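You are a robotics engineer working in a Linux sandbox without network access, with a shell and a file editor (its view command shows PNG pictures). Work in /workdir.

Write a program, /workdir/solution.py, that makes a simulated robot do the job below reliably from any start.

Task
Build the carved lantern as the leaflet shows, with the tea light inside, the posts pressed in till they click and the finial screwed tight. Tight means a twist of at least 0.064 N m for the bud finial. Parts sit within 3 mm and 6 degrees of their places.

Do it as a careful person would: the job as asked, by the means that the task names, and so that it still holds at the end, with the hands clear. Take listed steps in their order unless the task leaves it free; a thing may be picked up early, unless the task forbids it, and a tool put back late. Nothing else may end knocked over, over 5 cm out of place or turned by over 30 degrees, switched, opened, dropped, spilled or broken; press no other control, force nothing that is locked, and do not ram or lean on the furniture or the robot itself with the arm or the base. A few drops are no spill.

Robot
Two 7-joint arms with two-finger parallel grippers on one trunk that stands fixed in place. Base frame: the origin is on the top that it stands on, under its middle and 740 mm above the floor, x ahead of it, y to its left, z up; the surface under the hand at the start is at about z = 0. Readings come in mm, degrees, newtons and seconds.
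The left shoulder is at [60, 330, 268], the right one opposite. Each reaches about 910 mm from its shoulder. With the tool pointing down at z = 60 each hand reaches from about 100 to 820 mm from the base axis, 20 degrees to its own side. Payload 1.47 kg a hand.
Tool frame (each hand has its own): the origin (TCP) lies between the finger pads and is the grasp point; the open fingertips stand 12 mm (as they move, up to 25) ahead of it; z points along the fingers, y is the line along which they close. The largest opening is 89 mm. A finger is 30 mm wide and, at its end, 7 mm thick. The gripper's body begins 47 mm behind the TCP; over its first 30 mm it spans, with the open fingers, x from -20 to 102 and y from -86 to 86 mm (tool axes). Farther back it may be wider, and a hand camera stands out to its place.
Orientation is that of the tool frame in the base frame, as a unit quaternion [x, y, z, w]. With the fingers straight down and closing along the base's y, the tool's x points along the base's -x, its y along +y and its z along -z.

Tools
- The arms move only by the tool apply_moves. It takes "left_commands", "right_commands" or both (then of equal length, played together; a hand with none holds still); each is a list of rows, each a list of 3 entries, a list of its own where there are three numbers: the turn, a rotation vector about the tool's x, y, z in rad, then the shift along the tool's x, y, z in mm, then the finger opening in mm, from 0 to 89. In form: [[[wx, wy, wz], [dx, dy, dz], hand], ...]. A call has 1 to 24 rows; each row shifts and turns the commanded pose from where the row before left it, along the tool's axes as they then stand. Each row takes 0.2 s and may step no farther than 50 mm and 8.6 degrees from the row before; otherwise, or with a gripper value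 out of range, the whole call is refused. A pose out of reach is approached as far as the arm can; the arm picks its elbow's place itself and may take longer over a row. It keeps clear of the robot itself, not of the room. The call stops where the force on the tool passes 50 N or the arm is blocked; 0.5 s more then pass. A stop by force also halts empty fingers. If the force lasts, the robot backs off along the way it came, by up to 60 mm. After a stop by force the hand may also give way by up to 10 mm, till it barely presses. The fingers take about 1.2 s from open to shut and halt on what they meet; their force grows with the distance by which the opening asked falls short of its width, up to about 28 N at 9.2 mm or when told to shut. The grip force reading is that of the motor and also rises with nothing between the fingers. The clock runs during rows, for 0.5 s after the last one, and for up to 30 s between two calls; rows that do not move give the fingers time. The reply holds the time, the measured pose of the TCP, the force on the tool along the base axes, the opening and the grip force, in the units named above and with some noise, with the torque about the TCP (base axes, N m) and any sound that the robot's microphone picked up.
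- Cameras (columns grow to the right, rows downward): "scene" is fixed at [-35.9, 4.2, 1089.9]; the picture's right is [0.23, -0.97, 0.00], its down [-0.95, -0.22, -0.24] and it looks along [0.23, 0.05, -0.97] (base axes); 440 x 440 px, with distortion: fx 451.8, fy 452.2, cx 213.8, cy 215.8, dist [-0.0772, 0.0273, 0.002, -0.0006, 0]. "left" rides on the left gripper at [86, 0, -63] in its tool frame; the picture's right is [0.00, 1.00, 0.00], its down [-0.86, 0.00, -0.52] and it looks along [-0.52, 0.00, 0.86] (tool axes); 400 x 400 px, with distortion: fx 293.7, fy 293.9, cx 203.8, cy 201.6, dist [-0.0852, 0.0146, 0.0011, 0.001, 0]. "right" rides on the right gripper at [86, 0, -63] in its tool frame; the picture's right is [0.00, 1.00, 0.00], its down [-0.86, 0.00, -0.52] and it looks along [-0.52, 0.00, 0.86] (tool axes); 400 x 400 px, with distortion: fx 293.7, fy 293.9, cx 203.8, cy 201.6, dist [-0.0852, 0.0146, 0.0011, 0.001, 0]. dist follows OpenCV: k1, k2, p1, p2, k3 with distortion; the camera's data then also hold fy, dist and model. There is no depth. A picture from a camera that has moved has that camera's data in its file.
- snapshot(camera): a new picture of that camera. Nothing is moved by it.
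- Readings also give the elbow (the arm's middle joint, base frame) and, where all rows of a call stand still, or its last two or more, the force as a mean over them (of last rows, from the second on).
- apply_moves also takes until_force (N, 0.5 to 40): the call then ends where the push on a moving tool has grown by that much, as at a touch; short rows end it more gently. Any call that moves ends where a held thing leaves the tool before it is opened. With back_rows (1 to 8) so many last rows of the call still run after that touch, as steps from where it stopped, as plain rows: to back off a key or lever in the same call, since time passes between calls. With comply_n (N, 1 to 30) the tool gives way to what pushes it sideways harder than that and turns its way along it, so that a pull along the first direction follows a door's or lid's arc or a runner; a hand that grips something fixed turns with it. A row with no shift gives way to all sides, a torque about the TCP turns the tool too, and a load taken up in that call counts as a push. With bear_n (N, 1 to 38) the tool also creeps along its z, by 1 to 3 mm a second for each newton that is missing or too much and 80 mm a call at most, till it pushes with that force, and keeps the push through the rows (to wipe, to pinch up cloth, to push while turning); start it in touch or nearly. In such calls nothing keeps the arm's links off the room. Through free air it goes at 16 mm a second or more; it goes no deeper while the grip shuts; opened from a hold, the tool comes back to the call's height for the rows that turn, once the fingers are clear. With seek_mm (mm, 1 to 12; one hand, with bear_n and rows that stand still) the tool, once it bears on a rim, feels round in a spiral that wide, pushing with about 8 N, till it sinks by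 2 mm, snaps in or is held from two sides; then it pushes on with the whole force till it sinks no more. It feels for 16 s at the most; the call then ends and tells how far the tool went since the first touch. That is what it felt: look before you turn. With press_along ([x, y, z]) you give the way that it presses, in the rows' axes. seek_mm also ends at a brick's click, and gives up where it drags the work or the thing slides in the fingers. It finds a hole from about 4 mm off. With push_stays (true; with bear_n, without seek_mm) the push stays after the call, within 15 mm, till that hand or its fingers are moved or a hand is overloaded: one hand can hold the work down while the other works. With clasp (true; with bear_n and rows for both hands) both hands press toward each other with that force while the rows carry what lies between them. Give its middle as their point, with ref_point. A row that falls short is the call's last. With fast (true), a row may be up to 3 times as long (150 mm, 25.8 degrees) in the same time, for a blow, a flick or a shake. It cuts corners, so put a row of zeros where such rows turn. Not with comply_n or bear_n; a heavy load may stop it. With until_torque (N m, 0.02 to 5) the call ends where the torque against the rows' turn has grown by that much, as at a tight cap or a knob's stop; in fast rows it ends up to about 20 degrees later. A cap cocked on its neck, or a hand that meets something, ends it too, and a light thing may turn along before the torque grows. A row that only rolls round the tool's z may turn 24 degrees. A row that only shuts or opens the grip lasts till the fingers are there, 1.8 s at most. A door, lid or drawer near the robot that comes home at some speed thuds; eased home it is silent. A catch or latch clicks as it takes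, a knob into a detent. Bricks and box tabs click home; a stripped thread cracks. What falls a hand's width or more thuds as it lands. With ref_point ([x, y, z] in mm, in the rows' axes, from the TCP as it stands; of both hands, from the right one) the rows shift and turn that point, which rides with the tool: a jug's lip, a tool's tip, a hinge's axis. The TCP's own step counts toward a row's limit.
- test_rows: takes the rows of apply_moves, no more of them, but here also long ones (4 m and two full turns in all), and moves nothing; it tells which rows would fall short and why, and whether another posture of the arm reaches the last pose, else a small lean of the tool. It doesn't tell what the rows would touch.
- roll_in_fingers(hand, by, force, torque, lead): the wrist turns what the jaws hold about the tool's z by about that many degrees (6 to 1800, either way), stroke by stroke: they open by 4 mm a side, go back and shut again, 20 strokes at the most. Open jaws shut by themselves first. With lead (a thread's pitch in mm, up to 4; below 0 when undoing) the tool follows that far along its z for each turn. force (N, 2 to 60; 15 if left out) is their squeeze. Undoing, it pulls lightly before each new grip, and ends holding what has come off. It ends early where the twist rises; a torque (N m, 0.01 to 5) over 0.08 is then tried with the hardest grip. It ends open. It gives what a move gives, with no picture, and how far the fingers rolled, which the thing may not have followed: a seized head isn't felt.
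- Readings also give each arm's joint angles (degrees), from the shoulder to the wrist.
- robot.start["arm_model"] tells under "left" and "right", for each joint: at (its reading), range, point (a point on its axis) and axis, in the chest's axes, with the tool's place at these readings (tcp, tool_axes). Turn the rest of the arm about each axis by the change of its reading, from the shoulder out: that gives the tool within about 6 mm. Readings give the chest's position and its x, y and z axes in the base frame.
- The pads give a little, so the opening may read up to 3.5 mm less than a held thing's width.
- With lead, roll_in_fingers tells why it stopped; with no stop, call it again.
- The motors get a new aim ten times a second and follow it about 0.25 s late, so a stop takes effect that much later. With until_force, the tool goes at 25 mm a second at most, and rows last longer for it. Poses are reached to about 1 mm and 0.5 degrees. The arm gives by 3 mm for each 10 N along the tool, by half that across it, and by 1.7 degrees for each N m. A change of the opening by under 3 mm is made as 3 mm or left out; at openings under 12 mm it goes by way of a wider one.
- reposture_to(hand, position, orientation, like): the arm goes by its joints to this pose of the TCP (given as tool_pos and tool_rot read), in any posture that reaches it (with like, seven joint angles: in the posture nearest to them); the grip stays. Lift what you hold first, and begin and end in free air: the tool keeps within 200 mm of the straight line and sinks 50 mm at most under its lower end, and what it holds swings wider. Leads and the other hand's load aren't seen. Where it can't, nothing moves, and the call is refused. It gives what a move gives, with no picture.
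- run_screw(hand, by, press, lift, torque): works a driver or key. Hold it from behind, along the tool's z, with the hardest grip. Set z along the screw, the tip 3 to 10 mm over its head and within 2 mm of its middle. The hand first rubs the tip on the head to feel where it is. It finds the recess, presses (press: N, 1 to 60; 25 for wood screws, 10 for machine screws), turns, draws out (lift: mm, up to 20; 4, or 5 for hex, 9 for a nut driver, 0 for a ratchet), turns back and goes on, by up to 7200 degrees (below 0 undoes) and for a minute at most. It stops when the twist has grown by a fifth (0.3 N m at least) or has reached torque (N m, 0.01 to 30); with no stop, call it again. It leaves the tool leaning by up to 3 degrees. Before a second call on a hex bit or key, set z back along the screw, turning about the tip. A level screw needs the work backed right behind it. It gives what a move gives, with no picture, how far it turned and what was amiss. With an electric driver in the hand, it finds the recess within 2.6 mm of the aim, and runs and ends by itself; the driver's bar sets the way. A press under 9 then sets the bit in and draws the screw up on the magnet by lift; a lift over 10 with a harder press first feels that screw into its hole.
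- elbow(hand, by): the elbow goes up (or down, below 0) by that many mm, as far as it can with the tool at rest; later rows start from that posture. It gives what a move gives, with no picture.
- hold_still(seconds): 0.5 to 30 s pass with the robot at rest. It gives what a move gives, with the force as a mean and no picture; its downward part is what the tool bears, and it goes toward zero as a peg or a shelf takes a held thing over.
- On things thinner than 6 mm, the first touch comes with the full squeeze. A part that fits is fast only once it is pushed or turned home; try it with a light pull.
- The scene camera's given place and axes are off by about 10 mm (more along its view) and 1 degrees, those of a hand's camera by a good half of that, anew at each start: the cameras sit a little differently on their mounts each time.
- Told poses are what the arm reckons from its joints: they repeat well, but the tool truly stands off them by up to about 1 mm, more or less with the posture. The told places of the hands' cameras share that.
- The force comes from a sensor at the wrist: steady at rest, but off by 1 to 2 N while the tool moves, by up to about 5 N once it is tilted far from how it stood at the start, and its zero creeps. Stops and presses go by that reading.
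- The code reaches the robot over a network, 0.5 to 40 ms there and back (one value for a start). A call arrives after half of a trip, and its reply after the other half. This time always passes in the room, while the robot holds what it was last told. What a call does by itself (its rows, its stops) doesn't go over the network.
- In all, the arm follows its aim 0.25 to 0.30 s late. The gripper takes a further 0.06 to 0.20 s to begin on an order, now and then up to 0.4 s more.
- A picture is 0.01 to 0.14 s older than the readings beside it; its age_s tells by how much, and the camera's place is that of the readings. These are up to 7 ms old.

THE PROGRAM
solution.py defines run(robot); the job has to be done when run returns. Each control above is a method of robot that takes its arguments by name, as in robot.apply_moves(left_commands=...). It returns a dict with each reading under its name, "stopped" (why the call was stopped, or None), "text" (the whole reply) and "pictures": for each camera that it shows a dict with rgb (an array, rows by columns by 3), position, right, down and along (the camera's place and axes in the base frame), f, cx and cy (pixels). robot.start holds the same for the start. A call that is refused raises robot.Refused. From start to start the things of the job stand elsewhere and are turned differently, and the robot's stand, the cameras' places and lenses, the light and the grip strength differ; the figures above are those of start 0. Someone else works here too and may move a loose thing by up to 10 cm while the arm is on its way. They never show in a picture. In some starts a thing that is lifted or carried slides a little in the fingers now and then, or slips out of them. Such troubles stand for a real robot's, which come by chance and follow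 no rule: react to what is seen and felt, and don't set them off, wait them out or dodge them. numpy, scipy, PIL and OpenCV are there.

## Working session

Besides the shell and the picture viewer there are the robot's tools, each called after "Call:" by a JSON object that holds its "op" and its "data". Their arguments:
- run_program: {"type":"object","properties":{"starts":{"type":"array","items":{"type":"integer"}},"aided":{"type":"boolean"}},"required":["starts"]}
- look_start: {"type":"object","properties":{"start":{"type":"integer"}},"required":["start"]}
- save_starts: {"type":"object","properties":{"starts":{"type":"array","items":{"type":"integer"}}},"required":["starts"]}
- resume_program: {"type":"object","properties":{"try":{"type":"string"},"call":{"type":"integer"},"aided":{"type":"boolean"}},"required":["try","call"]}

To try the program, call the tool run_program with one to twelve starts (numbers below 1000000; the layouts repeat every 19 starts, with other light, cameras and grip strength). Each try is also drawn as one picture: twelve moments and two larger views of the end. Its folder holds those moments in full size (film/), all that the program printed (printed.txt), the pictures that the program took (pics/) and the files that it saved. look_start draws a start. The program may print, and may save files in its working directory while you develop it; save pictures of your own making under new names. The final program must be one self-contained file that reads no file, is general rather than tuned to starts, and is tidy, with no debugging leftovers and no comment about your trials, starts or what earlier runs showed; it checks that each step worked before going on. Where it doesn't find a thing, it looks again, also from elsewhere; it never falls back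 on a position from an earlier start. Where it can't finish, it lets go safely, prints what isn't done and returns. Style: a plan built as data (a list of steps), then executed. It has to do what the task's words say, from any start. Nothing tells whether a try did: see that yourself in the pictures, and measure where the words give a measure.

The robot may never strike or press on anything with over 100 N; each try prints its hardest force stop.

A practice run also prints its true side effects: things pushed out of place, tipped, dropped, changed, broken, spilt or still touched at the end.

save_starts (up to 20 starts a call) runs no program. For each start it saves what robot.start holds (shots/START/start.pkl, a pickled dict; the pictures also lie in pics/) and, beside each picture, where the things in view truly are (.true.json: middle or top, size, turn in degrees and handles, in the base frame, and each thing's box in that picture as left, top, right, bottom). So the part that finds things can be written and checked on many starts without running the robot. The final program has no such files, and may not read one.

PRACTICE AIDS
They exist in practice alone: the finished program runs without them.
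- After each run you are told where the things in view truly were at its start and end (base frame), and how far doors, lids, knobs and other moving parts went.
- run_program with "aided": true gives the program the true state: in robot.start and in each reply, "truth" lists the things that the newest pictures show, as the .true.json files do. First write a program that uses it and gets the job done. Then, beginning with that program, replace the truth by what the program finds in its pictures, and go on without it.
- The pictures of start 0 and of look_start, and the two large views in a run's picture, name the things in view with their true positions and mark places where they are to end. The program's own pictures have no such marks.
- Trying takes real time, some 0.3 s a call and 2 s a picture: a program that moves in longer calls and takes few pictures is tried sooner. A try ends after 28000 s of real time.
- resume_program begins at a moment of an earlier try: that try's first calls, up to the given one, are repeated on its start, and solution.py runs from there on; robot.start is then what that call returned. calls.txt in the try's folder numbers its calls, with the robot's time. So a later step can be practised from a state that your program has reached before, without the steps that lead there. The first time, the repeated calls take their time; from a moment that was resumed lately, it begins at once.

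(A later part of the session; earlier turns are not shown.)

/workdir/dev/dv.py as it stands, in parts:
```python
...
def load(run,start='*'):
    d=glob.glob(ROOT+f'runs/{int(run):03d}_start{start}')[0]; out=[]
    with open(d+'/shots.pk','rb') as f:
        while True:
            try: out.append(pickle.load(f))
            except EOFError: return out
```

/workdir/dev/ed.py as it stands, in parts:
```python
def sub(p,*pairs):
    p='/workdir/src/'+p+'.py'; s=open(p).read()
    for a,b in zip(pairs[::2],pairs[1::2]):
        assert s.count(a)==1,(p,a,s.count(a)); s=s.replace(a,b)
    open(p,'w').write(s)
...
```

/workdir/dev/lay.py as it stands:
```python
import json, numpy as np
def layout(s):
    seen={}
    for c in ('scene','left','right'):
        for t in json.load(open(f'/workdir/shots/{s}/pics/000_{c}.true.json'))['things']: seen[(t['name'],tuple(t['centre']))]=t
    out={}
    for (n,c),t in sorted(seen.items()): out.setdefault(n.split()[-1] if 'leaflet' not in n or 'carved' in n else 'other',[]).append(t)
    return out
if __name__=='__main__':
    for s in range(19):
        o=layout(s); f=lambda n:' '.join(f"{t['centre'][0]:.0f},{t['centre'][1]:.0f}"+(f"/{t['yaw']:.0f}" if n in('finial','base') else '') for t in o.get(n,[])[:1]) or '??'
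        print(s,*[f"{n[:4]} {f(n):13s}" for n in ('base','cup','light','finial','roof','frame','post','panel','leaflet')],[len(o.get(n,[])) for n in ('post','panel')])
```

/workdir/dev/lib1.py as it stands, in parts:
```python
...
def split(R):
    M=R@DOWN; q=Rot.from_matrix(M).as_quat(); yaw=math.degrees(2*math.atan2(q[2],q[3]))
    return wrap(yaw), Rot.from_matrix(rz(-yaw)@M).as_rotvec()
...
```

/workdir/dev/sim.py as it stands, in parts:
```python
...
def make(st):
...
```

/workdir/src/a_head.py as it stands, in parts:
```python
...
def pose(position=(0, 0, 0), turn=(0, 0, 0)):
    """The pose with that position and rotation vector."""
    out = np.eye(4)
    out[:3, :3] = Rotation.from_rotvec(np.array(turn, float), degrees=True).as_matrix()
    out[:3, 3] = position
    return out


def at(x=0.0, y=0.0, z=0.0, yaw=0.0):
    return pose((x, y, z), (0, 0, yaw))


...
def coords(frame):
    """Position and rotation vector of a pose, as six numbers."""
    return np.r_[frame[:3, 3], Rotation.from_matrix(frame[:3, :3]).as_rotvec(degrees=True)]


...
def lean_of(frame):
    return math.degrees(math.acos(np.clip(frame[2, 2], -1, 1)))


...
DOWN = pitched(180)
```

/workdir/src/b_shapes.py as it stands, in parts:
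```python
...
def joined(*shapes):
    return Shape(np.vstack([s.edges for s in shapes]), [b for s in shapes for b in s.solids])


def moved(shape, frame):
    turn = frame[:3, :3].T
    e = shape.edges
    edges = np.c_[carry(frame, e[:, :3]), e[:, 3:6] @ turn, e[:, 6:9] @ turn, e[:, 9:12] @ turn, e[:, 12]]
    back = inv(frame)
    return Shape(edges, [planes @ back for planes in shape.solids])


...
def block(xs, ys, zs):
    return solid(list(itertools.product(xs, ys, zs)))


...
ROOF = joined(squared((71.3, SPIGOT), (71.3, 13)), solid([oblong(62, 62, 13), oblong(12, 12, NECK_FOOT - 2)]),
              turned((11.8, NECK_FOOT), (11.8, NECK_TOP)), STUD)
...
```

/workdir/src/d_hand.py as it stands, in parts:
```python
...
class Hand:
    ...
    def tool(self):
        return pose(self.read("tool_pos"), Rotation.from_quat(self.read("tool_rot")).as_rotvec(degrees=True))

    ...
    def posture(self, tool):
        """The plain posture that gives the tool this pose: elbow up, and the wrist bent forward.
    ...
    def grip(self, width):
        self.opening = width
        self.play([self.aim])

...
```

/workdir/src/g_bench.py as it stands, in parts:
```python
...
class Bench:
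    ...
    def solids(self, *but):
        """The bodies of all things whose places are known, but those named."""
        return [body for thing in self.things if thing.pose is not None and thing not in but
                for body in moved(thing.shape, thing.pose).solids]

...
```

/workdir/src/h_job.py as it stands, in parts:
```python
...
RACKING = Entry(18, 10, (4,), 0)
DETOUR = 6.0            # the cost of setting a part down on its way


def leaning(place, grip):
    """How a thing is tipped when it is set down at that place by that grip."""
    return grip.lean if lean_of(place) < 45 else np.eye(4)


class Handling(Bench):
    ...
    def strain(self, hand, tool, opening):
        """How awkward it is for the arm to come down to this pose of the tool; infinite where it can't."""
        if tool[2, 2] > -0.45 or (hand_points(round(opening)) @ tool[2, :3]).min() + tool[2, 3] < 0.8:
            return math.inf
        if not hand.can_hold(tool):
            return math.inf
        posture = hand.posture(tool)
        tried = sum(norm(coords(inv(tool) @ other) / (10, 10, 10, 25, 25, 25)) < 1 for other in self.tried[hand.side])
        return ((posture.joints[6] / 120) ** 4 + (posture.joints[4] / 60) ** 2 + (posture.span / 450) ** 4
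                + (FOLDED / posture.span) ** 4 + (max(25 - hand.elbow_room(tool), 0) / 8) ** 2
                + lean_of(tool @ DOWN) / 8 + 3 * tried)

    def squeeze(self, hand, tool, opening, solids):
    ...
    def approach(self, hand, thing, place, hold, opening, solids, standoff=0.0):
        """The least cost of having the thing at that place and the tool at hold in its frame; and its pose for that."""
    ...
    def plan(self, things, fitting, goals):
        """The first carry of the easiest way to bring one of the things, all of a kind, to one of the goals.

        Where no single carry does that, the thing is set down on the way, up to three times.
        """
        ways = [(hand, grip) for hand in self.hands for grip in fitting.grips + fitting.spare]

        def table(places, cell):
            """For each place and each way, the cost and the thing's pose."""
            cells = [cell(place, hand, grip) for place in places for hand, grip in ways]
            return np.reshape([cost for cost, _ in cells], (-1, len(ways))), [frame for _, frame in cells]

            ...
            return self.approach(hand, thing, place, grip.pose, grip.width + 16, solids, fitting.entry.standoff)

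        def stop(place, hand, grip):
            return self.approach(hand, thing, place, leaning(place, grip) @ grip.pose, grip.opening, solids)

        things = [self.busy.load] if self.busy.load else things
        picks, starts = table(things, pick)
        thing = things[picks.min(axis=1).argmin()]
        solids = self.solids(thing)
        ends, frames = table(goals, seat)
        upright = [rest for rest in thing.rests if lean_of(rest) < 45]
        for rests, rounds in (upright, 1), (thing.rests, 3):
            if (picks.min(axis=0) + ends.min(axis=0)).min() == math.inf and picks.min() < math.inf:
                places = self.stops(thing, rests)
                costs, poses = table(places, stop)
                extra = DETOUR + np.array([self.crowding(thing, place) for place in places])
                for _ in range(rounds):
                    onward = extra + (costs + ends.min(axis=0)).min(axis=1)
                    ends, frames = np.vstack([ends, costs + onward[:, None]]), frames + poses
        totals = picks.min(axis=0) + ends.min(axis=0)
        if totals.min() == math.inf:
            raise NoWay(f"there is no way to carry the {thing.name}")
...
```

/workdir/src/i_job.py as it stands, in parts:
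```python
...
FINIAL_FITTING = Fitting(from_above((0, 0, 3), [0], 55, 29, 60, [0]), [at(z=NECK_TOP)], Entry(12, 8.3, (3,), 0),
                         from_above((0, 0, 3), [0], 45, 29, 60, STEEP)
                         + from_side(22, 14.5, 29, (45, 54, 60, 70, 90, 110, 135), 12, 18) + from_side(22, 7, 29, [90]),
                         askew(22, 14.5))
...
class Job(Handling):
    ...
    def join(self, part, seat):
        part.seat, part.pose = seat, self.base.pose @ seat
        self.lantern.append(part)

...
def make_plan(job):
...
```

```bash
cd /workdir; cp -r src bak/src_2225; cd dev; cat > /tmp/e.py <<'EOF'
from ed import *
sub('h_job','''DETOUR = 6.0            # the cost of setting a part down on its way
''','''DETOUR = 6.0            # the cost of setting a part down on its way
FINISHED = joined(block((-62, 62), (-62, 62), (0, 148)), moved(ROOF, at(z=140.5)))      # the lantern's bulk
''',
'''            return self.approach(hand, thing, place, leaning(place, grip) @ grip.pose, grip.opening, solids)
''','''            later = moved(FINISHED, self.base.pose).solids
            return self.approach(hand, thing, place, leaning(place, grip) @ grip.pose, grip.opening, solids + later)
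''')
EOF
python3 /tmp/e.py 2>&1 | tail -3; cat ed.py; (python3 sim.py 0 1 2 3 4 5 6 7 8 9 > /tmp/s1.txt &  python3 sim.py 10 11 12 13 14 15 16 17 18 > /tmp/s2.txt; wait); cat /tmp/s1.txt /tmp/s2.txt | sed -E 's/(pos|pan)[LR][0-9]+(\([0-9]+\))?\*?>[LR][0-9]+(\([0-9]+\))?\*? //g'
```

```text
  File "/tmp/e.py", line 1, in <module>
    from ed import *
ModuleNotFoundError: No module named 'ed'
def sub(p,*pairs):
    p='/workdir/src/'+p+'.py'; s=open(p).read()
    for a,b in zip(pairs[::2],pairs[1::2]):
        assert s.count(a)==1,(p,a,s.count(a)); s=s.replace(a,b)
    open(p,'w').write(s)
def between(p,a,b,new):
    p='/workdir/src/'+p+'.py'; s=open(p).read(); i=s.index(a); j=s.index(b,i) if b else len(s); open(p,'w').write(s[:i]+new+s[j:])
0 24s cupR22>R5 ligR22>R6 finL14* [384,86 t5 arm77]>L22* finL6* [390,-420 t52 arm59]>L48(627)* fraL38>L20 rooL57*>L39* finR52>R11
1 25s cupL22>L5 ligR27>R6 finL21* [407,78 t5 arm75]>L19* finL14* [388,67 t27 arm87]>L16* fraL69(591)>L20 rooR80(609)>R40 finL10>L11
2 17s cupL15>L5 ligL19*>L7* finL24* [420,270 t36 arm92]>L21* fraL28(567)>L20 rooR62>R40 finL22>L11
3 15s cupL21>L5 ligL16>L6 finL11* [510,390 t52 arm56]>L24* fraR60>R20 rooL79>L40 finL22>L11
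4 16s cupL25>L5 ligL16>L6 finL5* [420,240 t36 arm99]>L30* fraR36>R20 rooR63*>R39* finL21>L11
5 16s cupL19>L5 ligL22>L6 finR19* [390,-480 t36 arm89]>R79* fraL28(598)>L20 rooL72>L40 finR96>R11
6 15s cupR25>R5 ligR15>R6 finR23* [300,-480 t36 arm99]>R54* fraR71>R20 rooL65*>L39* finR72>R11
7 15s cupL23>L5 ligL19>L6 finR15(631)* [510,-510 t52 arm51]>R91* fraL28>L20 rooR83(608)>R40 finR67>R11
8 15s cupL18>L5 ligR45>R6 finR35* [340,-456 t36 arm80]>R39* fraR67*>R18* rooR91>R40 finR46>R11
9 17s cupR20>R5 ligL13>L6 finL12* [406,49 t36 arm58]>L14* fraR37>R20 rooL74>L40 FAIL:e finial
10 16s cupL17>L5 ligR46>R6 finR10* [330,-510 t36 arm99]>R61* fraL27(616)*>L18* rooR49*>R39* finR78>R11
11 41s cupL41>L5 ligL3>L6 finL25 [510,278 t0 arm93]>L44 finL44* [510,300 t36 arm99]>L39* fraR93>R20 rooR84(589)>R40 finL43>L11
12 15s cupL6>L5 ligL6>L6 finL12* [390,60 t42 arm55]>L29* fraR33>R20 rooL64(168)*>L39* finL11>L11
13 39s cupL15>L5 ligL30>L6 finL11 [180,-142 t0 arm51]>L25 finR24* [390,-510 t36 arm99]>R56* fraR72>R20 rooL65*>L39* finR23>R11
14 43s cupL16*>L4* ligL27>L6 finL21 [499,281 t0 arm90]>L64 finL44* [429,216 t36 arm99]>L26* fraR99>R20 rooR67>R40 finL32>L11
15 16s cupL20>L5 ligR20>R6 finL28* [450,300 t42 arm99]>L33* fraR71>R20 rooL59*>L39* finL23>L11
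16 13s cupL37(590)>L5 ligL24>L6 finL25* [170,-60 t42 arm82]>L18* fraR40*>R18* rooR80>R40 finR19>R11
17 15s cupR14>R5 ligL13*>L7* finL52* [450,270 t36 arm99]>L51* fraR82>R20 rooR74(608)*>R39* finL36>L11
18 14s cupL24>L5 ligR19>R6 finL30* [420,-90 t42 arm55]>L24* fraR77>R20 rooL66>L40 finR28>R11
```

```bash
cd /workdir/dev; grep -c FINISHED ../src/h_job.py; python3 - <<'EOF'
from ed import *
sub('h_job','''DETOUR = 6.0            # the cost of setting a part down on its way
''','''DETOUR = 6.0            # the cost of setting a part down on its way
FINISHED = joined(block((-62, 62), (-62, 62), (0, 148)), moved(ROOF, at(z=140.5)))      # the lantern's bulk
''',
'''            return self.approach(hand, thing, place, leaning(place, grip) @ grip.pose, grip.opening, solids)
''','''            return self.approach(hand, thing, place, leaning(place, grip) @ grip.pose, grip.opening, solids + finished)
''',
'''        solids = self.solids(thing)
        ends, frames = table(goals, seat)
''','''        solids, finished = self.solids(thing), moved(FINISHED, self.base.pose).solids
        ends, frames = table(goals, seat)
''')
EOF
grep -c FINISHED ../src/h_job.py; cat dv.py
cat > sim.sh <<'EOF'
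#!/bin/bash
cd /workdir/dev
(python3 sim.py 0 1 2 3 4 5 6 7 8 9 > /tmp/s1.txt &  python3 sim.py 10 11 12 13 14 15 16 17 18 > /tmp/s2.txt; wait); cat /tmp/s1.txt /tmp/s2.txt | sed -E 's/(pos|pan)[LR][0-9]+(\([0-9]+\))?\*?>[LR][0-9]+(\([0-9]+\))?\*? //g'
EOF
chmod +x sim.sh; ./sim.sh
```

```text
0
2
import types, sys, glob, pickle, json, os, time
ROOT='/workdir/'
for f in sorted(glob.glob(ROOT+'src/*.py')): exec(compile(open(f).read(),f,'exec'),globals())
np.set_printoptions(precision=2,suppress=True,linewidth=200)
def mkview(p,mount=MOUNT,w=None):
    c=p['cam']; v=View(p,types.SimpleNamespace(tool=pose(p[c+'_tool_pos']),width=p.get(c+'_gripper_width',89) if w is None else w,mount=mount)); v.name=p.get('name',''); return v
def draw(v,items,sc=2,crop=None,others=(),gain=1.0,label='',size=None):
    im=np.clip(v.rgb[:,:,::-1]*gain,0,255).astype(np.uint8); x0=y0=0
    tr=[]
    for shape,T in items:
        e=v.visible(shape,T,others)
        if len(e): px,n=v.traces(e,T); g,c=v.nearest_edges(px,n,1.5); tr.append((px,(np.abs(g)<0.8)&(c>0.08)))
    if crop and tr:
        a=np.vstack([t[0] for t in tr]); c=(a.min(0)+a.max(0))/2; h=int(min(200,(a.max(0)-a.min(0)).max()/2+12))
        x0,y0=np.clip((c-h).astype(int),0,400-2*h); im=im[y0:y0+2*h,x0:x0+2*h]; sc=crop/(2*h)
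    im=cv2.resize(im,(crop or int(400*sc),)*2,interpolation=cv2.INTER_CUBIC)
    if crop and not tr: sc=crop/400
    for px,ok in tr:
        for q,o in zip((px-(x0,y0)+0.5)*sc-0.5,ok): cv2.circle(im,tuple(int(t) for t in np.rint(q)),1,(0,255,0) if o else (255,80,0),-1)
    im=im[::-1,::-1].copy(); cv2.putText(im,label or getattr(v,'name',''),(3,14),0,0.45,(0,255,255),1); return im
def sheet(ims,cols,name='a'):
    ims=list(ims)
    while len(ims)%cols: ims.append(np.zeros_like(ims[0]))
    cv2.imwrite(ROOT+f'out/{name}.png',np.vstack([np.hstack(ims[i:i+cols]) for i in range(0,len(ims),cols)]))
def load(run,start='*'):
    d=glob.glob(ROOT+f'runs/{int(run):03d}_start{start}')[0]; out=[]
    with open(d+'/shots.pk','rb') as f:
        while True:
            try: out.append(pickle.load(f))
            except EOFError: return out
0 21s cupR22>R5 ligR22>R6 finL14* [384,86 t5 arm77]>L22* finL6* [390,-420 t52 arm59]>L48(627)* fraL38>L20 rooL57*>L39* finR52>R11
1 22s cupL22>L5 ligR27>R6 finL21* [407,78 t5 arm75]>L19* finL25* [420,-300 t36 arm49]>L13(597)* fraL69(591)>L20 rooR80(609)>R40 finR38>R11
2 16s cupL15>L5 ligL19*>L7* finL24* [420,270 t36 arm92]>L21* fraL28(567)>L20 rooR62>R40 finL22>L11
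3 14s cupL21>L5 ligL16>L6 finL11* [510,390 t52 arm56]>L24* fraR60>R20 rooL79>L40 finL22>L11
4 15s cupL25>L5 ligL16>L6 finL5* [420,240 t36 arm99]>L30* fraR36>R20 rooR63*>R39* finL21>L11
5 16s cupL19>L5 ligL22>L6 finR19* [390,-480 t36 arm89]>R79* fraL28(598)>L20 rooL72>L40 finR96>R11
6 14s cupR25>R5 ligR15>R6 finR23* [300,-480 t36 arm99]>R54* fraR71>R20 rooL65*>L39* finR72>R11
7 13s cupL23>L5 ligL19>L6 finR15(631)* [510,-510 t52 arm51]>R91* fraL28>L20 rooR83(608)>R40 finR67>R11
8 14s cupL18>L5 ligR45>R6 finR35* [340,-456 t36 arm80]>R39* fraR67*>R18* rooR91>R40 finR46>R11
9 14s cupR20>R5 ligL13>L6 finL12* [210,-270 t36 arm72]>L19(601)* fraR37>R20 rooL74>L40 finL28>L11
10 15s cupL17>L5 ligR46>R6 finR10* [330,-510 t36 arm99]>R61* fraL27(616)*>L18* rooR49*>R39* finR78>R11
11 37s cupL41>L5 ligL3>L6 finL25 [510,278 t0 arm93]>L44 finL44* [510,300 t36 arm99]>L39* fraR93>R20 rooR84(589)>R40 finL43>L11
12 14s cupL6>L5 ligL6>L6 finL12* [374,225 t42 arm99]>L16* fraR33>R20 rooL64(168)*>L39* finL22>L11
13 40s cupL15>L5 ligL30>L6 finL11 [510,338 t0 arm84]>L40 finL44* [510,360 t36 arm83]>L52* fraR72>R20 rooL65*>L39* finL34>L11
14 40s cupL16*>L4* ligL27>L6 finL21 [499,281 t0 arm90]>L64 finL44* [429,216 t36 arm99]>L26* fraR99>R20 rooR67>R40 finL32>L11
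15 15s cupL20>L5 ligR20>R6 finL28* [450,300 t42 arm99]>L33* fraR71>R20 rooL59*>L39* finL23>L11
16 12s cupL37(590)>L5 ligL24>L6 finL25* [170,-60 t42 arm82]>L18* fraR40*>R18* rooR80>R40 finR19>R11
17 16s cupR14>R5 ligL13*>L7* finL52* [450,270 t36 arm99]>L51* fraR82>R20 rooR74(608)*>R39* finL36>L11
18 14s cupL24>L5 ligR19>R6 finR30* [390,-510 t42 arm71]>R31* fraR39>R20 rooL66>L40 finR72>R11
```

```bash
cd /workdir/dev; python3 lay.py 2>/dev/null | head -19 | cut -c1-260; cat > /tmp/q.py <<'EOF'
import sys; sys.path.insert(0,'/workdir/dev')
from sim import *
import io, contextlib
for st in (0,1):
    j=make(st)
    ot=j.take; os_=j.set_down
    def take(h,t,g):
        if t is j.finial:
            al=FINIAL_FITTING.grips+FINIAL_FITTING.spare+FINIAL_FITTING.rough
            print('TAKE',h.side,[i for i,x in enumerate(al) if x is g],len(FINIAL_FITTING.spare),coords(t.pose).round(),lean_of(t.pose@g.pose@DOWN),file=sys.stderr)
        ot(h,t,g)
    def sd(h,goal):
        print('SET',coords(goal).round(),lean_of(goal),file=sys.stderr); os_(h,goal)
    j.take=take; j.set_down=sd
    with contextlib.redirect_stdout(io.StringIO()):
        for step in make_plan(j): step.action(*step.arguments)
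EOF
python3 /tmp/q.py
```

```text
0 base 181,128/-74   cup 329,161       ligh 365,75        fini 364,318/167   roof 222,464       fram 302,-229      post 181,260       pane 181,-40       leaf 531,106       [4, 4]
1 base 247,23/31     cup 388,67        ligh 119,-81       fini 528,303/155   roof 302,308       fram 217,-318      post 231,160       pane 231,-140      leaf 551,33        [4, 4]
2 base 272,55/-81    cup 423,84        ligh ??            fini 409,375/-63   roof 225,281       fram 269,-311      post 231,160       pane 231,-140      leaf 583,20        [4, 4]
3 base 277,125/-109  cup 422,120       ligh 494,148       fini 442,479/-77   roof 296,413       fram 429,-179      post 281,260       pane 281,-40       leaf 633,120       [4, 4]
4 base 309,-1/-74    cup 357,315       ligh 438,-24       fini 437,109/61    roof 217,291       fram 362,-316      post 231,160       pane 231,-140      leaf 585,-62       [4, 4]
5 base 228,-28/10    cup 453,-9        ligh 180,-179      fini 361,-66/-17   roof 362,250       fram 221,-362      post 281,110       pane 281,-190      leaf 614,-19       [4, 4]
6 base 272,19/-125   cup 416,43        ligh 451,-68       fini 119,94/137    roof 254,347       fram 432,-294      post 231,160       pane 231,-140      leaf 583,20        [4, 4]
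7 base 244,18/-91    cup 411,61        ligh 433,-9        fini 434,254/-38   roof 278,316       fram 272,-317      post 231,160       pane 231,-140      leaf 583,20        [4, 4]
8 base 239,-116/148  cup 426,95        ligh 340,-456      fini 431,217/12    roof 249,174       fram 198,-440      post 281,10        pane 281,-290      leaf 633,-130      [4, 4]
9 base 294,63/-89    cup 130,-80       ligh 406,49        fini 166,2/95      roof 345,331       fram 372,-333      post 231,160       pane 231,-140      leaf 573,-37       [4, 4]
10 base 228,-11/65    cup 548,266       ligh 386,-358      fini 448,-83/-20   roof 229,303       fram 196,-359      post 281,110       pane 281,-190      leaf 630,5         [4, 4]
11 base 232,-10/-178  cup 420,-11       ligh 493,92        fini 470,189/28    roof 274,297       fram 383,-449      post 281,110       pane 281,-190      leaf 633,-30       [4, 4]
12 base 248,25/-157   cup 374,225       ligh 165,-151      fini 447,333/59    roof 228,353       fram 429,-302      post 231,160       pane 231,-140      leaf 575,47        [4, 4]
13 base 293,79/92     cup 477,37        ligh 137,84        fini 406,71/-73    roof 254,380       fram 392,-266      post 281,210       pane 281,-90       leaf 632,58        [4, 4]
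14 base 290,-15/-118  cup 432,55        ligh 456,-40       fini 444,200/133   roof 248,263       fram 455,-450      post 281,110       pane 281,-190      leaf 633,-30       [4, 4]
15 base 358,86/-97    cup 134,67        ligh 453,-217      fini 201,158/58    roof 245,408       fram 322,-298      post 281,210       pane 281,-90       leaf 626,73        [4, 4]
16 base 265,-226/-107 cup 435,-220      ligh 170,-60       fini 487,99/-167   roof 346,72        fram 138,-488      post 281,-90       pane 281,-390      leaf ??            [4, 4]
17 base 206,16/46     cup 410,-234      ligh 299,218       fini 534,276/-104  roof 234,344       fram 315,-362      post 231,160       pane 231,-140      leaf 580,-40       [4, 4]
18 base 199,-89/-23   cup 345,-54       ligh 470,-341      fini 140,167/162   roof 357,190       fram 265,-406      post 281,60        pane 281,-240      leaf 621,-117      [4, 4]TAKE left [42] 20 [342. 323.  14. 109.  16. 102.] 10.00000000000016
SET [384.  86.  14.  35. -83.  12.] 89.99999999999999
TAKE left [8] 20 [384.  86.  14.  24. -88.  24.] 20.00000000000001
SET [ 390. -420.    0.    0.    0.   75.] 0.0
TAKE right [0] 20 [ 390. -420.    0.    0.    0.  165.] 0.0
TAKE left [42] 20 [508. 313.  14. 106.   5.  94.] 10.00000000000016
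SET [407.  78.  14.  35. -83.  12.] 89.99999999999999
TAKE left [13] 20 [ 407.   78.   14.  110.   30. -110.] 35.999999999999986
SET [ 420. -300.    0.    0.    0.    0.] 0.0
TAKE right [0] 20 [ 420. -300.    0.    0.    0.  180.] 0.0
```

```bash
cd /workdir/dev; cat > /tmp/q.py <<'EOF'
import sys; sys.path.insert(0,'/workdir/dev')
from sim import *
import io, contextlib
for st in map(int,sys.argv[1:]):
    j=make(st); b=io.StringIO()
    with contextlib.redirect_stdout(b):
        for step in make_plan(j): step.action(*step.arguments)
    print(st,' | '.join(' '.join(l.split()[1:4]) for l in b.getvalue().splitlines() if l.startswith('plan finial')), '|| others max', max(float(l.split('[')[0].split()[-1]) for l in b.getvalue().splitlines() if l.startswith('plan') and 'finial' not in l and 'load' not in l),flush=True)
EOF
(python3 /tmp/q.py 0 1 2 3 4 5 6 7 8 9 > /tmp/s1.txt & python3 /tmp/q.py 10 11 12 13 14 15 16 17 18 > /tmp/s2.txt; wait); cat /tmp/s1.txt /tmp/s2.txt
```

```text
0 finial left 3.59 | finial left 26.38 | finial right 2.36 | finial right 3.74 || others max 21.92
1 finial left 4.36 | finial left 24.55 | finial right 1.31 | finial right 2.18 || others max 5.85
2 finial left 19.86 | finial left 0.62 | finial left 2.5 || others max 10.07
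3 finial left 27.28 | finial left 0.8 | finial left 2.17 || others max 5.48
4 finial left 23.73 | finial left 0.89 | finial left 2.77 || others max 8.33
5 finial right 20.64 | finial right 0.61 | finial right 2.49 || others max 8.22
6 finial right 20.35 | finial right 0.95 | finial right 2.82 || others max 7.18
7 finial right 25.64 | finial right 1.24 | finial right 2.62 || others max 4.6
8 finial right 21.65 | finial right 0.49 | finial right 1.87 || others max 6.22
9 finial left 26.85 | finial left 4.8 | finial left 6.18 || others max 6.17
10 finial right 21.57 | finial right 0.64 | finial right 2.02 || others max 17.54
11 finial left 27.55 | finial left 20.28 | finial left 1.0 | finial left 2.88 || others max 8.33
12 finial left 27.72 | finial left 4.12 | finial left 2.05 || others max 11.92
13 finial left 28.67 | finial left 20.16 | finial left 0.87 | finial left 2.25 || others max 6.78
14 finial left 27.51 | finial left 20.46 | finial left 0.92 | finial left 2.8 || others max 9.5
15 finial left 20.95 | finial left 0.81 | finial left 2.18 || others max 6.07
16 finial left 24.16 | finial right 0.99 | finial right 2.11 || others max 10.35
17 finial left 19.94 | finial left 0.68 | finial left 2.55 || others max 9.1
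18 finial right 21.41 | finial right 0.5 | finial right 2.38 || others max 6.91
```

```bash
cd /workdir/dev; python3 - <<'EOF'
from ed import *
sub('h_job','''                + lean_of(tool @ DOWN) / 8 + 3 * tried)
''','''                + max(-hand.sign * tool[1, 3] - 120, 0) / 25 + lean_of(tool @ DOWN) / 8 + 3 * tried)
''',
'''            if (picks.min(axis=0) + ends.min(axis=0)).min() == math.inf and picks.min() < math.inf:
''','''            if (picks.min(axis=0) + ends.min(axis=0)).min() > AWKWARD and picks.min() < math.inf:
''',
'''FINISHED =''','''AWKWARD = 30.0          # a cost at which it is worth looking for such a detour
FINISHED =''',
'''Where no single carry does that, the thing''','''Where no single carry does that well, the thing''')
EOF
./sim.sh
```

```text
0 23s cupR22>R5 ligR22>R6 finL14* [384,86 t5 arm77]>L22* finR6* [510,-420 t52 arm59]>R71* fraR84>R20 rooL57*>L39* finR37>R11
1 24s cupL22>L5 ligR27>R6 finL21* [407,78 t5 arm75]>L19* finL25* [119,-81 t36 arm59]>L9* fraL69(591)>L20 rooL80>L40 finR13>R11
2 18s cupL15>L5 ligL19*>L7* finL24* [420,270 t36 arm92]>L21* fraR52>R20 rooL45(166)*>L39* finL22>L11
3 16s cupL21>L5 ligL16>L6 finL11* [510,390 t52 arm56]>L24* fraR60>R20 rooL79>L40 finL22>L11
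4 17s cupL25>L5 ligL16>L6 finL5* [420,240 t36 arm99]>L30* fraR36>R20 rooR63*>R39* finL21>L11
5 18s cupL19>L5 ligL22>L6 finR19* [390,-480 t36 arm89]>R79* fraR33*>R18* rooL72>L40 finR96>R11
6 15s cupR25>R5 ligR15>R6 finR23* [300,-480 t36 arm99]>R54* fraR71>R20 rooL65*>L39* finR72>R11
7 29s cupL23>L5 ligL19>L6 finR15(631)* [510,-510 t52 arm51]>R91* fraR82>R20 rooL77*>L39* finR67>R11
8 14s cupL18>L5 ligR45>R6 finR35* [340,-456 t36 arm80]>R39* fraR67*>R18* rooR91>R40 finR46>R11
9 32s cupR20>R5 ligL13>L6 finR26 [420,-532 t0 arm80]>R36 finR38* [300,-510 t36 arm99]>R39* fraR37>R20 rooL74>L40 finR55>R11
10 16s cupL17>L5 ligR46>R6 finR10* [330,-510 t36 arm99]>R61* fraL27(616)*>L18* rooL65*>L39* finR78>R11
11 40s cupL41>L5 ligL3>L6 finL25 [510,278 t0 arm93]>L44 finL44* [510,300 t36 arm99]>L39* fraR93>R20 rooL70*>L39* finL43>L11
12 16s cupL6>L5 ligL6>L6 finL12* [374,225 t42 arm99]>L16* fraR33>R20 rooL64(168)*>L39* finL22>L11
13 44s cupL15>L5 ligL30>L6 finL11 [510,338 t0 arm84]>L40 finL44* [510,360 t36 arm83]>L52* fraR72>R20 rooL65*>L39* finL34>L11
14 43s cupL16*>L4* ligL27>L6 finL21 [499,281 t0 arm90]>L64 finL44* [429,216 t36 arm99]>L26* fraR99>R20 rooL77*>L39* finL32>L11
15 16s cupL20>L5 ligR20>R6 finL28* [450,300 t42 arm99]>L33* fraR71>R20 rooL59*>L39* finL23>L11
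16 12s cupR20*>R4* ligR21*>R7* finL25* [170,-60 t42 arm82]>L18* fraR40*>R18* rooR80>R40 finR19>R11
17 16s cupR14>R5 ligL13*>L7* finL52* [450,270 t36 arm99]>L51* fraR82>R20 rooL74*>L39* finL36>L11
18 14s cupL24>L5 ligR19>R6 finR30* [390,-510 t42 arm71]>R31* fraR39>R20 rooL66>L40 finR72>R11
```

```bash
cd /workdir/dev; python3 - <<'EOF'
from ed import *
sub('h_job','''                + max(-hand.sign * tool[1, 3] - 120, 0) / 25 + lean_of(tool @ DOWN) / 8 + 3 * tried)
''','''                + lean_of(tool @ DOWN) / 8 * (1 + across / 120) + 3 * tried)
''',
'''        posture = hand.posture(tool)
        tried =''','''        posture, across = hand.posture(tool), max(-hand.sign * tool[1, 3] - 120, 0)
        tried =''')
EOF
./sim.sh
```

```text
0 24s cupR22>R5 ligR22>R6 finL14* [384,86 t5 arm77]>L22* finR6* [510,-420 t52 arm59]>R71* fraL38>L20 rooL57*>L39* finR37>R11
1 24s cupL22>L5 ligR27>R6 finL21* [407,78 t5 arm75]>L19* finL25* [119,-81 t36 arm59]>L9* fraL69(591)>L20 rooR80(609)>R40 finR13>R11
2 18s cupL15>L5 ligL19*>L7* finL24* [420,270 t36 arm92]>L21* fraL28(567)>L20 rooR62>R40 finL22>L11
3 17s cupL21>L5 ligL16>L6 finL11* [510,390 t52 arm56]>L24* fraR60>R20 rooL79>L40 finL22>L11
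4 16s cupL25>L5 ligL16>L6 finL5* [420,240 t36 arm99]>L30* fraR36>R20 rooR63*>R39* finL21>L11
5 17s cupL19>L5 ligL22>L6 finR19* [390,-480 t36 arm89]>R79* fraL28(598)>L20 rooL72>L40 finR96>R11
6 15s cupR25>R5 ligR15>R6 finR23* [300,-480 t36 arm99]>R54* fraR71>R20 rooL65*>L39* finR72>R11
7 14s cupL23>L5 ligL19>L6 finR15(631)* [510,-510 t52 arm51]>R91* fraL28>L20 rooR83(608)>R40 finR67>R11
8 15s cupL18>L5 ligR45>R6 finR35* [340,-456 t36 arm80]>R39* fraR67*>R18* rooR91>R40 finR46>R11
9 33s cupR20>R5 ligL13>L6 finR26 [420,-532 t0 arm80]>R36 finR38* [300,-510 t36 arm99]>R39* fraR37>R20 rooL74>L40 finR55>R11
10 17s cupL17>L5 ligR46>R6 finR10* [330,-510 t36 arm99]>R61* fraL27(616)*>L18* rooL65*>L39* finR78>R11
11 41s cupL41>L5 ligL3>L6 finL25 [510,278 t0 arm93]>L44 finL44* [510,300 t36 arm99]>L39* fraR93>R20 rooR84(589)>R40 finL43>L11
12 16s cupL6>L5 ligL6>L6 finL12* [374,225 t42 arm99]>L16* fraR33>R20 rooL64(168)*>L39* finL22>L11
13 43s cupL15>L5 ligL30>L6 finL11 [510,338 t0 arm84]>L40 finL44* [510,360 t36 arm83]>L52* fraR72>R20 rooL65*>L39* finL34>L11
14 41s cupL16*>L4* ligL27>L6 finL21 [499,281 t0 arm90]>L64 finL44* [429,216 t36 arm99]>L26* fraR99>R20 rooR67>R40 finL32>L11
15 15s cupL20>L5 ligR20>R6 finL28* [450,300 t42 arm99]>L33* fraR71>R20 rooL59*>L39* finL23>L11
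16 12s cupL37(590)>L5 ligL24>L6 finL25* [170,-60 t42 arm82]>L18* fraR40*>R18* rooR80>R40 finR19>R11
17 16s cupR14>R5 ligL13*>L7* finL52* [450,270 t36 arm99]>L51* fraR82>R20 rooL74*>L39* finL36>L11
18 13s cupL24>L5 ligR19>R6 finR30* [390,-510 t42 arm71]>R31* fraR39>R20 rooL66>L40 finR72>R11
```

```bash
cd /workdir; cat dev/x11.py; cat dev/rec.py; cat dev/st.py; ls runs | tail -30 | tr '\n' ' '
```

```text
import sys as _sys, traceback as _tb
def run(robot):
    robot=Recorder(robot); job=Job(robot); L,R=job.hands; robot.hands={'left':L,'right':R}
    out=_sys.stdout; _sys.stdout=robot._log
    def say(*a): print(*a,file=out); print(*a)
    rng=np.random.default_rng(int(abs(robot.start['left_tool_pos'][0]*10)))
    try:
        job.survey()
        todo=[([job.cup],CUP_FITTING),([job.light],LIGHT_FITTING),([job.frame],FRAME_FITTING),([job.roof],ROOF_FITTING),(job.posts,POST_FITTING),(job.panels,PANEL_FITTING),(job.posts,POST_FITTING),(job.panels,PANEL_FITTING)]
        for parts,f in todo:
            try:
                robot.tag=parts[0].name
                m=job.fetch([p for p in parts if p.pose is not None and p.seat is None],f,[job.base.pose@s for s in f.seats])
                h=m.hand; t=h.load; dz=rng.uniform(0,140); h.line(h.lifted(dz+0.1)); z0=(h.tool@h.held)[:3,3]
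                h.load=None; h.grip(h.width+5); h.call('hold_still',seconds=1.5); h.opening=89; t.seat=np.eye(4)
                h.line(h.raised(h.aim,HIGH)); robot.tag+=' dropped'
                for tw in (-50,50): job.look_down(h,z0[:2],tw)
                tr=robot._r.snapshot(camera=h.side)['truth']
                c=[q for q in tr if t.name in q['name'] and not (t.rack and abs(q['centre'][2]-(74 if t.name=='post' else 57))<2 and q['tilt']<2)]
                say(t.name,z0.round(),'->',[(q['centre'],q['tilt'],q['foot_top_z']) for q in c])
            except Failed as e: say(parts[0].name,e)
    except Exception: say(_tb.format_exc()[-900:])
    finally: _sys.stdout=out; robot._log.flush()

# ---- development recorder
import pickle as _pickle
np.set_printoptions(precision=2, suppress=True, linewidth=220)
class Recorder:
    def __init__(s, robot):
        s._r=robot; s.start=robot.start; s.Refused=robot.Refused; s._last=dict(robot.start); s._n=0; s._k=0; s._f=open('shots.pk','wb'); s._log=open('log.txt','w'); s.tag=''; s.hands={}
    def __getattr__(s, name):
        fn=getattr(s._r,name)
        def call(**kw):
            s._n+=1
            r=fn(**kw)
            if name=='snapshot':
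                c=kw['camera']; p=dict(r['pictures'][c]); p['cam']=c; p['name']=f"c{s._n} {s.tag}"; p['truth']=r.get('truth'); p['call']=s._n
                for h in ('left','right'):
                    for k in ('tool_pos','tool_rot','gripper_width'): p[h+'_'+k]=s._last[h+'_'+k]
                if c in s.hands: p['mount']=s.hands[c].mount
                _pickle.dump(p,s._f); s._f.flush(); print(s._n,'snap',c,'#',s._k,file=s._log); s._k+=1
            elif name=='test_rows': print(s._n,'test',r['text'][:200],file=s._log)
            else:
                s._last.update(r); h=kw.get('hand') or ('left' if 'left_commands' in kw else 'right' if 'right_commands' in kw else getattr(s,'_h','left')); s._h=h
                T=pose(r[h+'_tool_pos'],Rotation.from_quat(r[h+'_tool_rot']).as_rotvec(degrees=True)); y,sw=twist_and_swing(T)
                ex=[l[:160] if not l.startswith('stopped in row') or 'as much as was asked' not in l else 'TOUCH' for l in r['text'].split('\n') if not l.startswith(('left_','right_','chest','time','truth','left joints','right joints'))]
                o={k:v for k,v in kw.items() if 'commands' not in k and k!='hand'}
                s.line=f"{s._n} t{r['time']} {name[:5]} {h[0]} {T[:3,3]} y{y:.1f} {sw[:2]} F{r[h+'_ft_force']} T{r[h+'_ft_torque']} w{r[h+'_gripper_width']} g{r[h+'_grasp_force']} J{np.round(r[h+'_joint angles']).astype(int)} el{r[h+'_elbow'][2]:.0f} {o or ''} {ex or ''}"
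                print(s.line,file=s._log); s._log.flush()
            return r
        return call

def _grips():
    return [g for k,v in sorted(globals().items()) if k.endswith('_FITTING') for g in v.grips+v.spare+v.rough]
def _state(b):
    return dict(busy=b.hands.index(b.busy),things={k:(t.pose,t.seat,t.shape if 'rack' in t.name else None) for k,t in enumerate(b.things)},lantern=[b.things.index(t) for t in b.lantern],racked=[t.racked for t in b.things],scenery=b.scenery,spots=b.spots,readings={k:v for k,v in b.hands[0].readings.items() if k not in ('pictures','truth')},
        hands=[dict(mount=h.mount,aim=h.aim,opening=h.opening,held=h.held,heard=h.heard,hold=h.hold and tuple(h.hold),load=h.load and b.things.index(h.load)) for h in b.hands])
def save_state(robot,b,tag):
    st=_state(b); st['things']={k:(p,s,None if sh is None else tuple(sh)) for k,(p,s,sh) in st['things'].items()}
    _pickle.dump(st,open(f'state_{robot._n}.pk','wb')); print(f'== state {robot._n} {tag}',file=robot._log)
def load_state(robot,b,run,call):
    import glob
    st=_pickle.load(open(glob.glob(f'/workdir/runs/{run}/state_{call}.pk')[0],'rb')); robot._n=call
    b.lantern[:]=[b.things[k] for k in st['lantern']]
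    for k,t in enumerate(b.things):
        t.pose,t.seat,sh=st['things'][k]; t.racked=bool(st['racked'][k])
        if sh is not None: t.shape=Shape(*sh)
    for r,z in ((b.post_rack,POST_FOOT),(b.panel_rack,PANEL_FOOT)): b.slots[r]=[at(slot,0,z) for slot in RACK_SLOTS]
    b.scenery=st['scenery']; b.spots=st.get('spots',[]); b.hands[0].readings.update(st['readings']); robot._last.update(st['readings'])
    b.busy=b.hands[st.get('busy',0)]
    for h,d in zip(b.hands,st['hands']):
        h.__dict__.update(d); h.load=d['load'] and b.things[d['load']]
        h.hold=min(_grips(),key=lambda g:np.abs(g.pose-d['hold'][0]).sum()+abs(g.width-d['hold'][2])) if d.get('hold') else None
import re,sys,glob
import numpy as np
for f in sorted(glob.glob(f'/workdir/runs/{int(sys.argv[1]):03d}_start*/log.txt'),key=lambda f:int(re.findall(r'start(\d+)',f)[0])):
    L=open(f).read().splitlines(); out=[]; step=''; n=0; offers={}; rises=[]; low=[]
    for i,l in enumerate(L):
        if re.match(r'\d+ ',l): n=int(l.split()[0])
        if l.startswith('====='): step=l.split()[1]
        if l.startswith('load'):
            v=[(np.array(a.split(),float),float(s)) for a,s in re.findall(r'\[([^]]*)\] ([\d.]+)',l)]
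            best=v[1] if 'SHIFT' in l else v[0]; k=i+1
            while k<len(L) and L[k].startswith('   slide'):
                a,s=re.findall(r'\[([^]]*)\] ([\d.]+)',L[k])[0]; k+=1
                if float(s)>best[1]+0.1: best=(np.array(a.split(),float),float(s))
            if np.abs(best[0]).max()>1.5: out.append(f"s{step}c{n}{best[0][[0,2,4]].round(1)}@{best[1]}")
            elif best[1]<0.6: low.append(f"s{step}c{n}@{best[1]}")
        if l.startswith('offer'): offers[step]=offers.get(step,0)+1
        if l.startswith('RISE'): rises.append(round(float(l.split()[-1]),1))
    print(f.split('/')[-2],'slides',*out,'| lowfit',*low,'| reoffers',{k:v for k,v in offers.items() if v>1},'| rise',*rises)
026_start14 026_start15 026_start17 026_start18 026_start19 026_start20 026_start21 026_start23 026_start28 026_start35 026_start41 027_start5 028_start11 028_start12 028_start5 028_start6 028_start7 028_start8 029_start24 029_start25 029_start27 029_start29 029_start30 029_start31 029_start38 029_start39 029_start42 029_start45 029_start47 029_start54 
```

```bash
cd /workdir; for d in runs/028_*; do echo $d; grep -h -- '->' $d/printed.txt | cut -c1-200; done; python3 - <<'EOF'
import pickle,glob
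with open(glob.glob('/workdir/runs/029_start29/shots.pk')[0],'rb') as f:
    p=pickle.load(f)
print(p['truth'][:3])
EOF
```

```text
runs/028_start11
cup [419. -11.  46.] -> [([423.0, -8.0, 9.0], 0, [0.0, 18.0])]
tea light [492.  93. 112.] -> [([491.0, 101.0, 19.0], 0, [0.0, 37.0])]
top frame [ 384. -449.   55.] -> [([379.0, -452.0, 7.0], 0, [0.0, 14.0])]
roof [273. 297.  81.] -> [([273.0, 298.0, 39.0], 0, [0.0, 77.0])]
post [280. 110. 103.] -> [([272.0, 180.0, 11.0], 90, [0.0, 22.0])]
panel [ 333. -190.   94.] -> []
post [334. 110.  88.] -> [([266.0, 190.0, 11.0], 90, [0.0, 22.0]), ([316.0, 145.0, 28.0], 72, [-5.0, 60.0])]
panel [ 282. -191.   84.] -> [([281.0, -121.0, 52.0], 107, [-1.0, 106.0])]
runs/028_start12
cup [374. 224. 149.] -> [([311.0, 260.0, 9.0], 0, [0.0, 18.0])]
tea light [ 166. -150.  117.] -> [([180.0, -183.0, 19.0], 0, [0.0, 37.0])]
top frame [ 428. -303.   99.] -> [([428.0, -294.0, 7.0], 0, [0.0, 14.0])]
roof [227. 353. 154.] -> [([236.0, 346.0, 42.0], 5, [-4.0, 88.0])]
post [335. 160.  87.] -> [([351.0, 65.0, 11.0], 90, [0.0, 22.0])]
panel [ 334. -142.   68.] -> []
post [387. 160.  82.] -> [([351.0, 65.0, 11.0], 90, [0.0, 22.0]), ([412.0, 231.0, 11.0], 90, [0.0, 22.0])]
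panel [ 385. -142.   68.] -> [([393.0, -141.0, 57.0], 7, [4.0, 110.0])]
runs/028_start5
cup [453.  -9.  27.] -> [([453.0, -9.0, 9.0], 0, [0.0, 18.0])]
tea light [ 180. -178.  164.] -> [([180.0, -178.0, 19.0], 0, [0.0, 37.0])]
top frame [ 221. -362.   43.] -> [([223.0, -354.0, 7.0], 0, [0.0, 14.0])]
roof [361. 250. 163.] -> [([363.0, 250.0, 39.0], 0, [0.0, 77.0])]
post [282. 110.  89.] -> []
panel [ 332. -190.   94.] -> [([333.0, -120.0, 52.0], 107, [-1.0, 105.0])]
post [332. 110. 138.] -> [([333.0, 158.0, 32.0], 91, [20.0, 45.0])]
panel [ 280. -191.   81.] -> [([235.0, -159.0, 15.0], 90, [0.0, 31.0]), ([333.0, -120.0, 52.0], 107, [-1.0, 105.0])]
runs/028_start6
cup [416.  43.  31.] -> [([416.0, 42.0, 9.0], 0, [0.0, 18.0])]
tea light [451. -68. 121.] -> [([451.0, -68.0, 19.0], 0, [0.0, 37.0])]
top frame [ 432. -295.  101.] -> [([428.0, -317.0, 7.0], 0, [0.0, 14.0])]
roof [254. 346.  30.] -> [([254.0, 346.0, 39.0], 0, [0.0, 77.0])]
post [335. 159. 126.] -> [([387.0, 206.0, 11.0], 90, [0.0, 22.0])]
panel [ 231. -139.   88.] -> [([231.0, -111.0, 69.0], 36, [3.0, 135.0])]
post [387. 160. 144.] -> [([385.0, 206.0, 11.0], 90, [0.0, 22.0]), ([471.0, 246.0, 11.0], 90, [0.0, 22.0])]
panel [ 335. -140.  100.] -> [([231.0, -111.0, 69.0], 36, [3.0, 135.0])]
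runs/028_start7
cup [410.  62.  29.] -> [([411.0, 61.0, 9.0], 0, [0.0, 18.0])]
tea light [431.  -8.  80.] -> [([432.0, -3.0, 19.0], 0, [0.0, 37.0])]
roof [278. 317.  46.] -> [([284.0, 306.0, 39.0], 0, [0.0, 77.0])]
post [333. 159. 139.] -> [([368.0, 89.0, 20.0], 99, [-2.0, 41.0])]
panel [ 336. -140.  125.] -> [([336.0, -140.0, 64.0], 12, [4.0, 124.0])]
post [387. 159.  80.] -> [([368.0, 89.0, 20.0], 99, [-2.0, 41.0])]
panel [ 388. -142.  144.] -> [([328.0, -140.0, 63.0], 14, [3.0, 123.0]), ([380.0, -97.0, 21.0], 90, [18.0, 24.0])]
runs/028_start8
cup [427.  95.  64.] -> [([425.0, 93.0, 9.0], 0, [0.0, 18.0])]
tea light [ 340. -456.   30.] -> [([351.0, -437.0, 19.0], 0, [0.0, 37.0])]
top frame [ 198. -440.  118.] -> [([187.0, -457.0, 7.0], 0, [0.0, 14.0])]
roof [250. 175.  38.] -> [([250.0, 175.0, 39.0], 0, [0.0, 77.0])]
post [281.  10.  42.] -> []
panel [ 385. -291.  162.] -> [([385.0, -286.0, 63.0], 11, [4.0, 123.0])]
post [333.  10. 142.] -> [([371.0, -52.0, 11.0], 90, [0.0, 22.0])]
panel [ 438. -291.   50.] -> [([385.0, -286.0, 63.0], 11, [4.0, 123.0])]
[{'name': 'lantern base', 'centre': [228.0, -11.0, 13.0], 'size': [130.0, 130.0, 26.0], 'yaw': 65.0, 'tilt': 0, 'foot_top_z': [0.0, 26.0]}, {'name': 'brass candle cup', 'centre': [548.0, 266.0, 9.0], 'size': [48.0, 48.0, 18.0], 'yaw': -142.0, 'tilt': 0, 'foot_top_z': [0.0, 18.0]}, {'name': 'battery tea light', 'centre': [386.0, -358.0, 19.0], 'size': [38.0, 38.0, 37.0], 'yaw': 150.0, 'tilt': 0, 'foot_top_z': [0.0, 37.0]}]
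```

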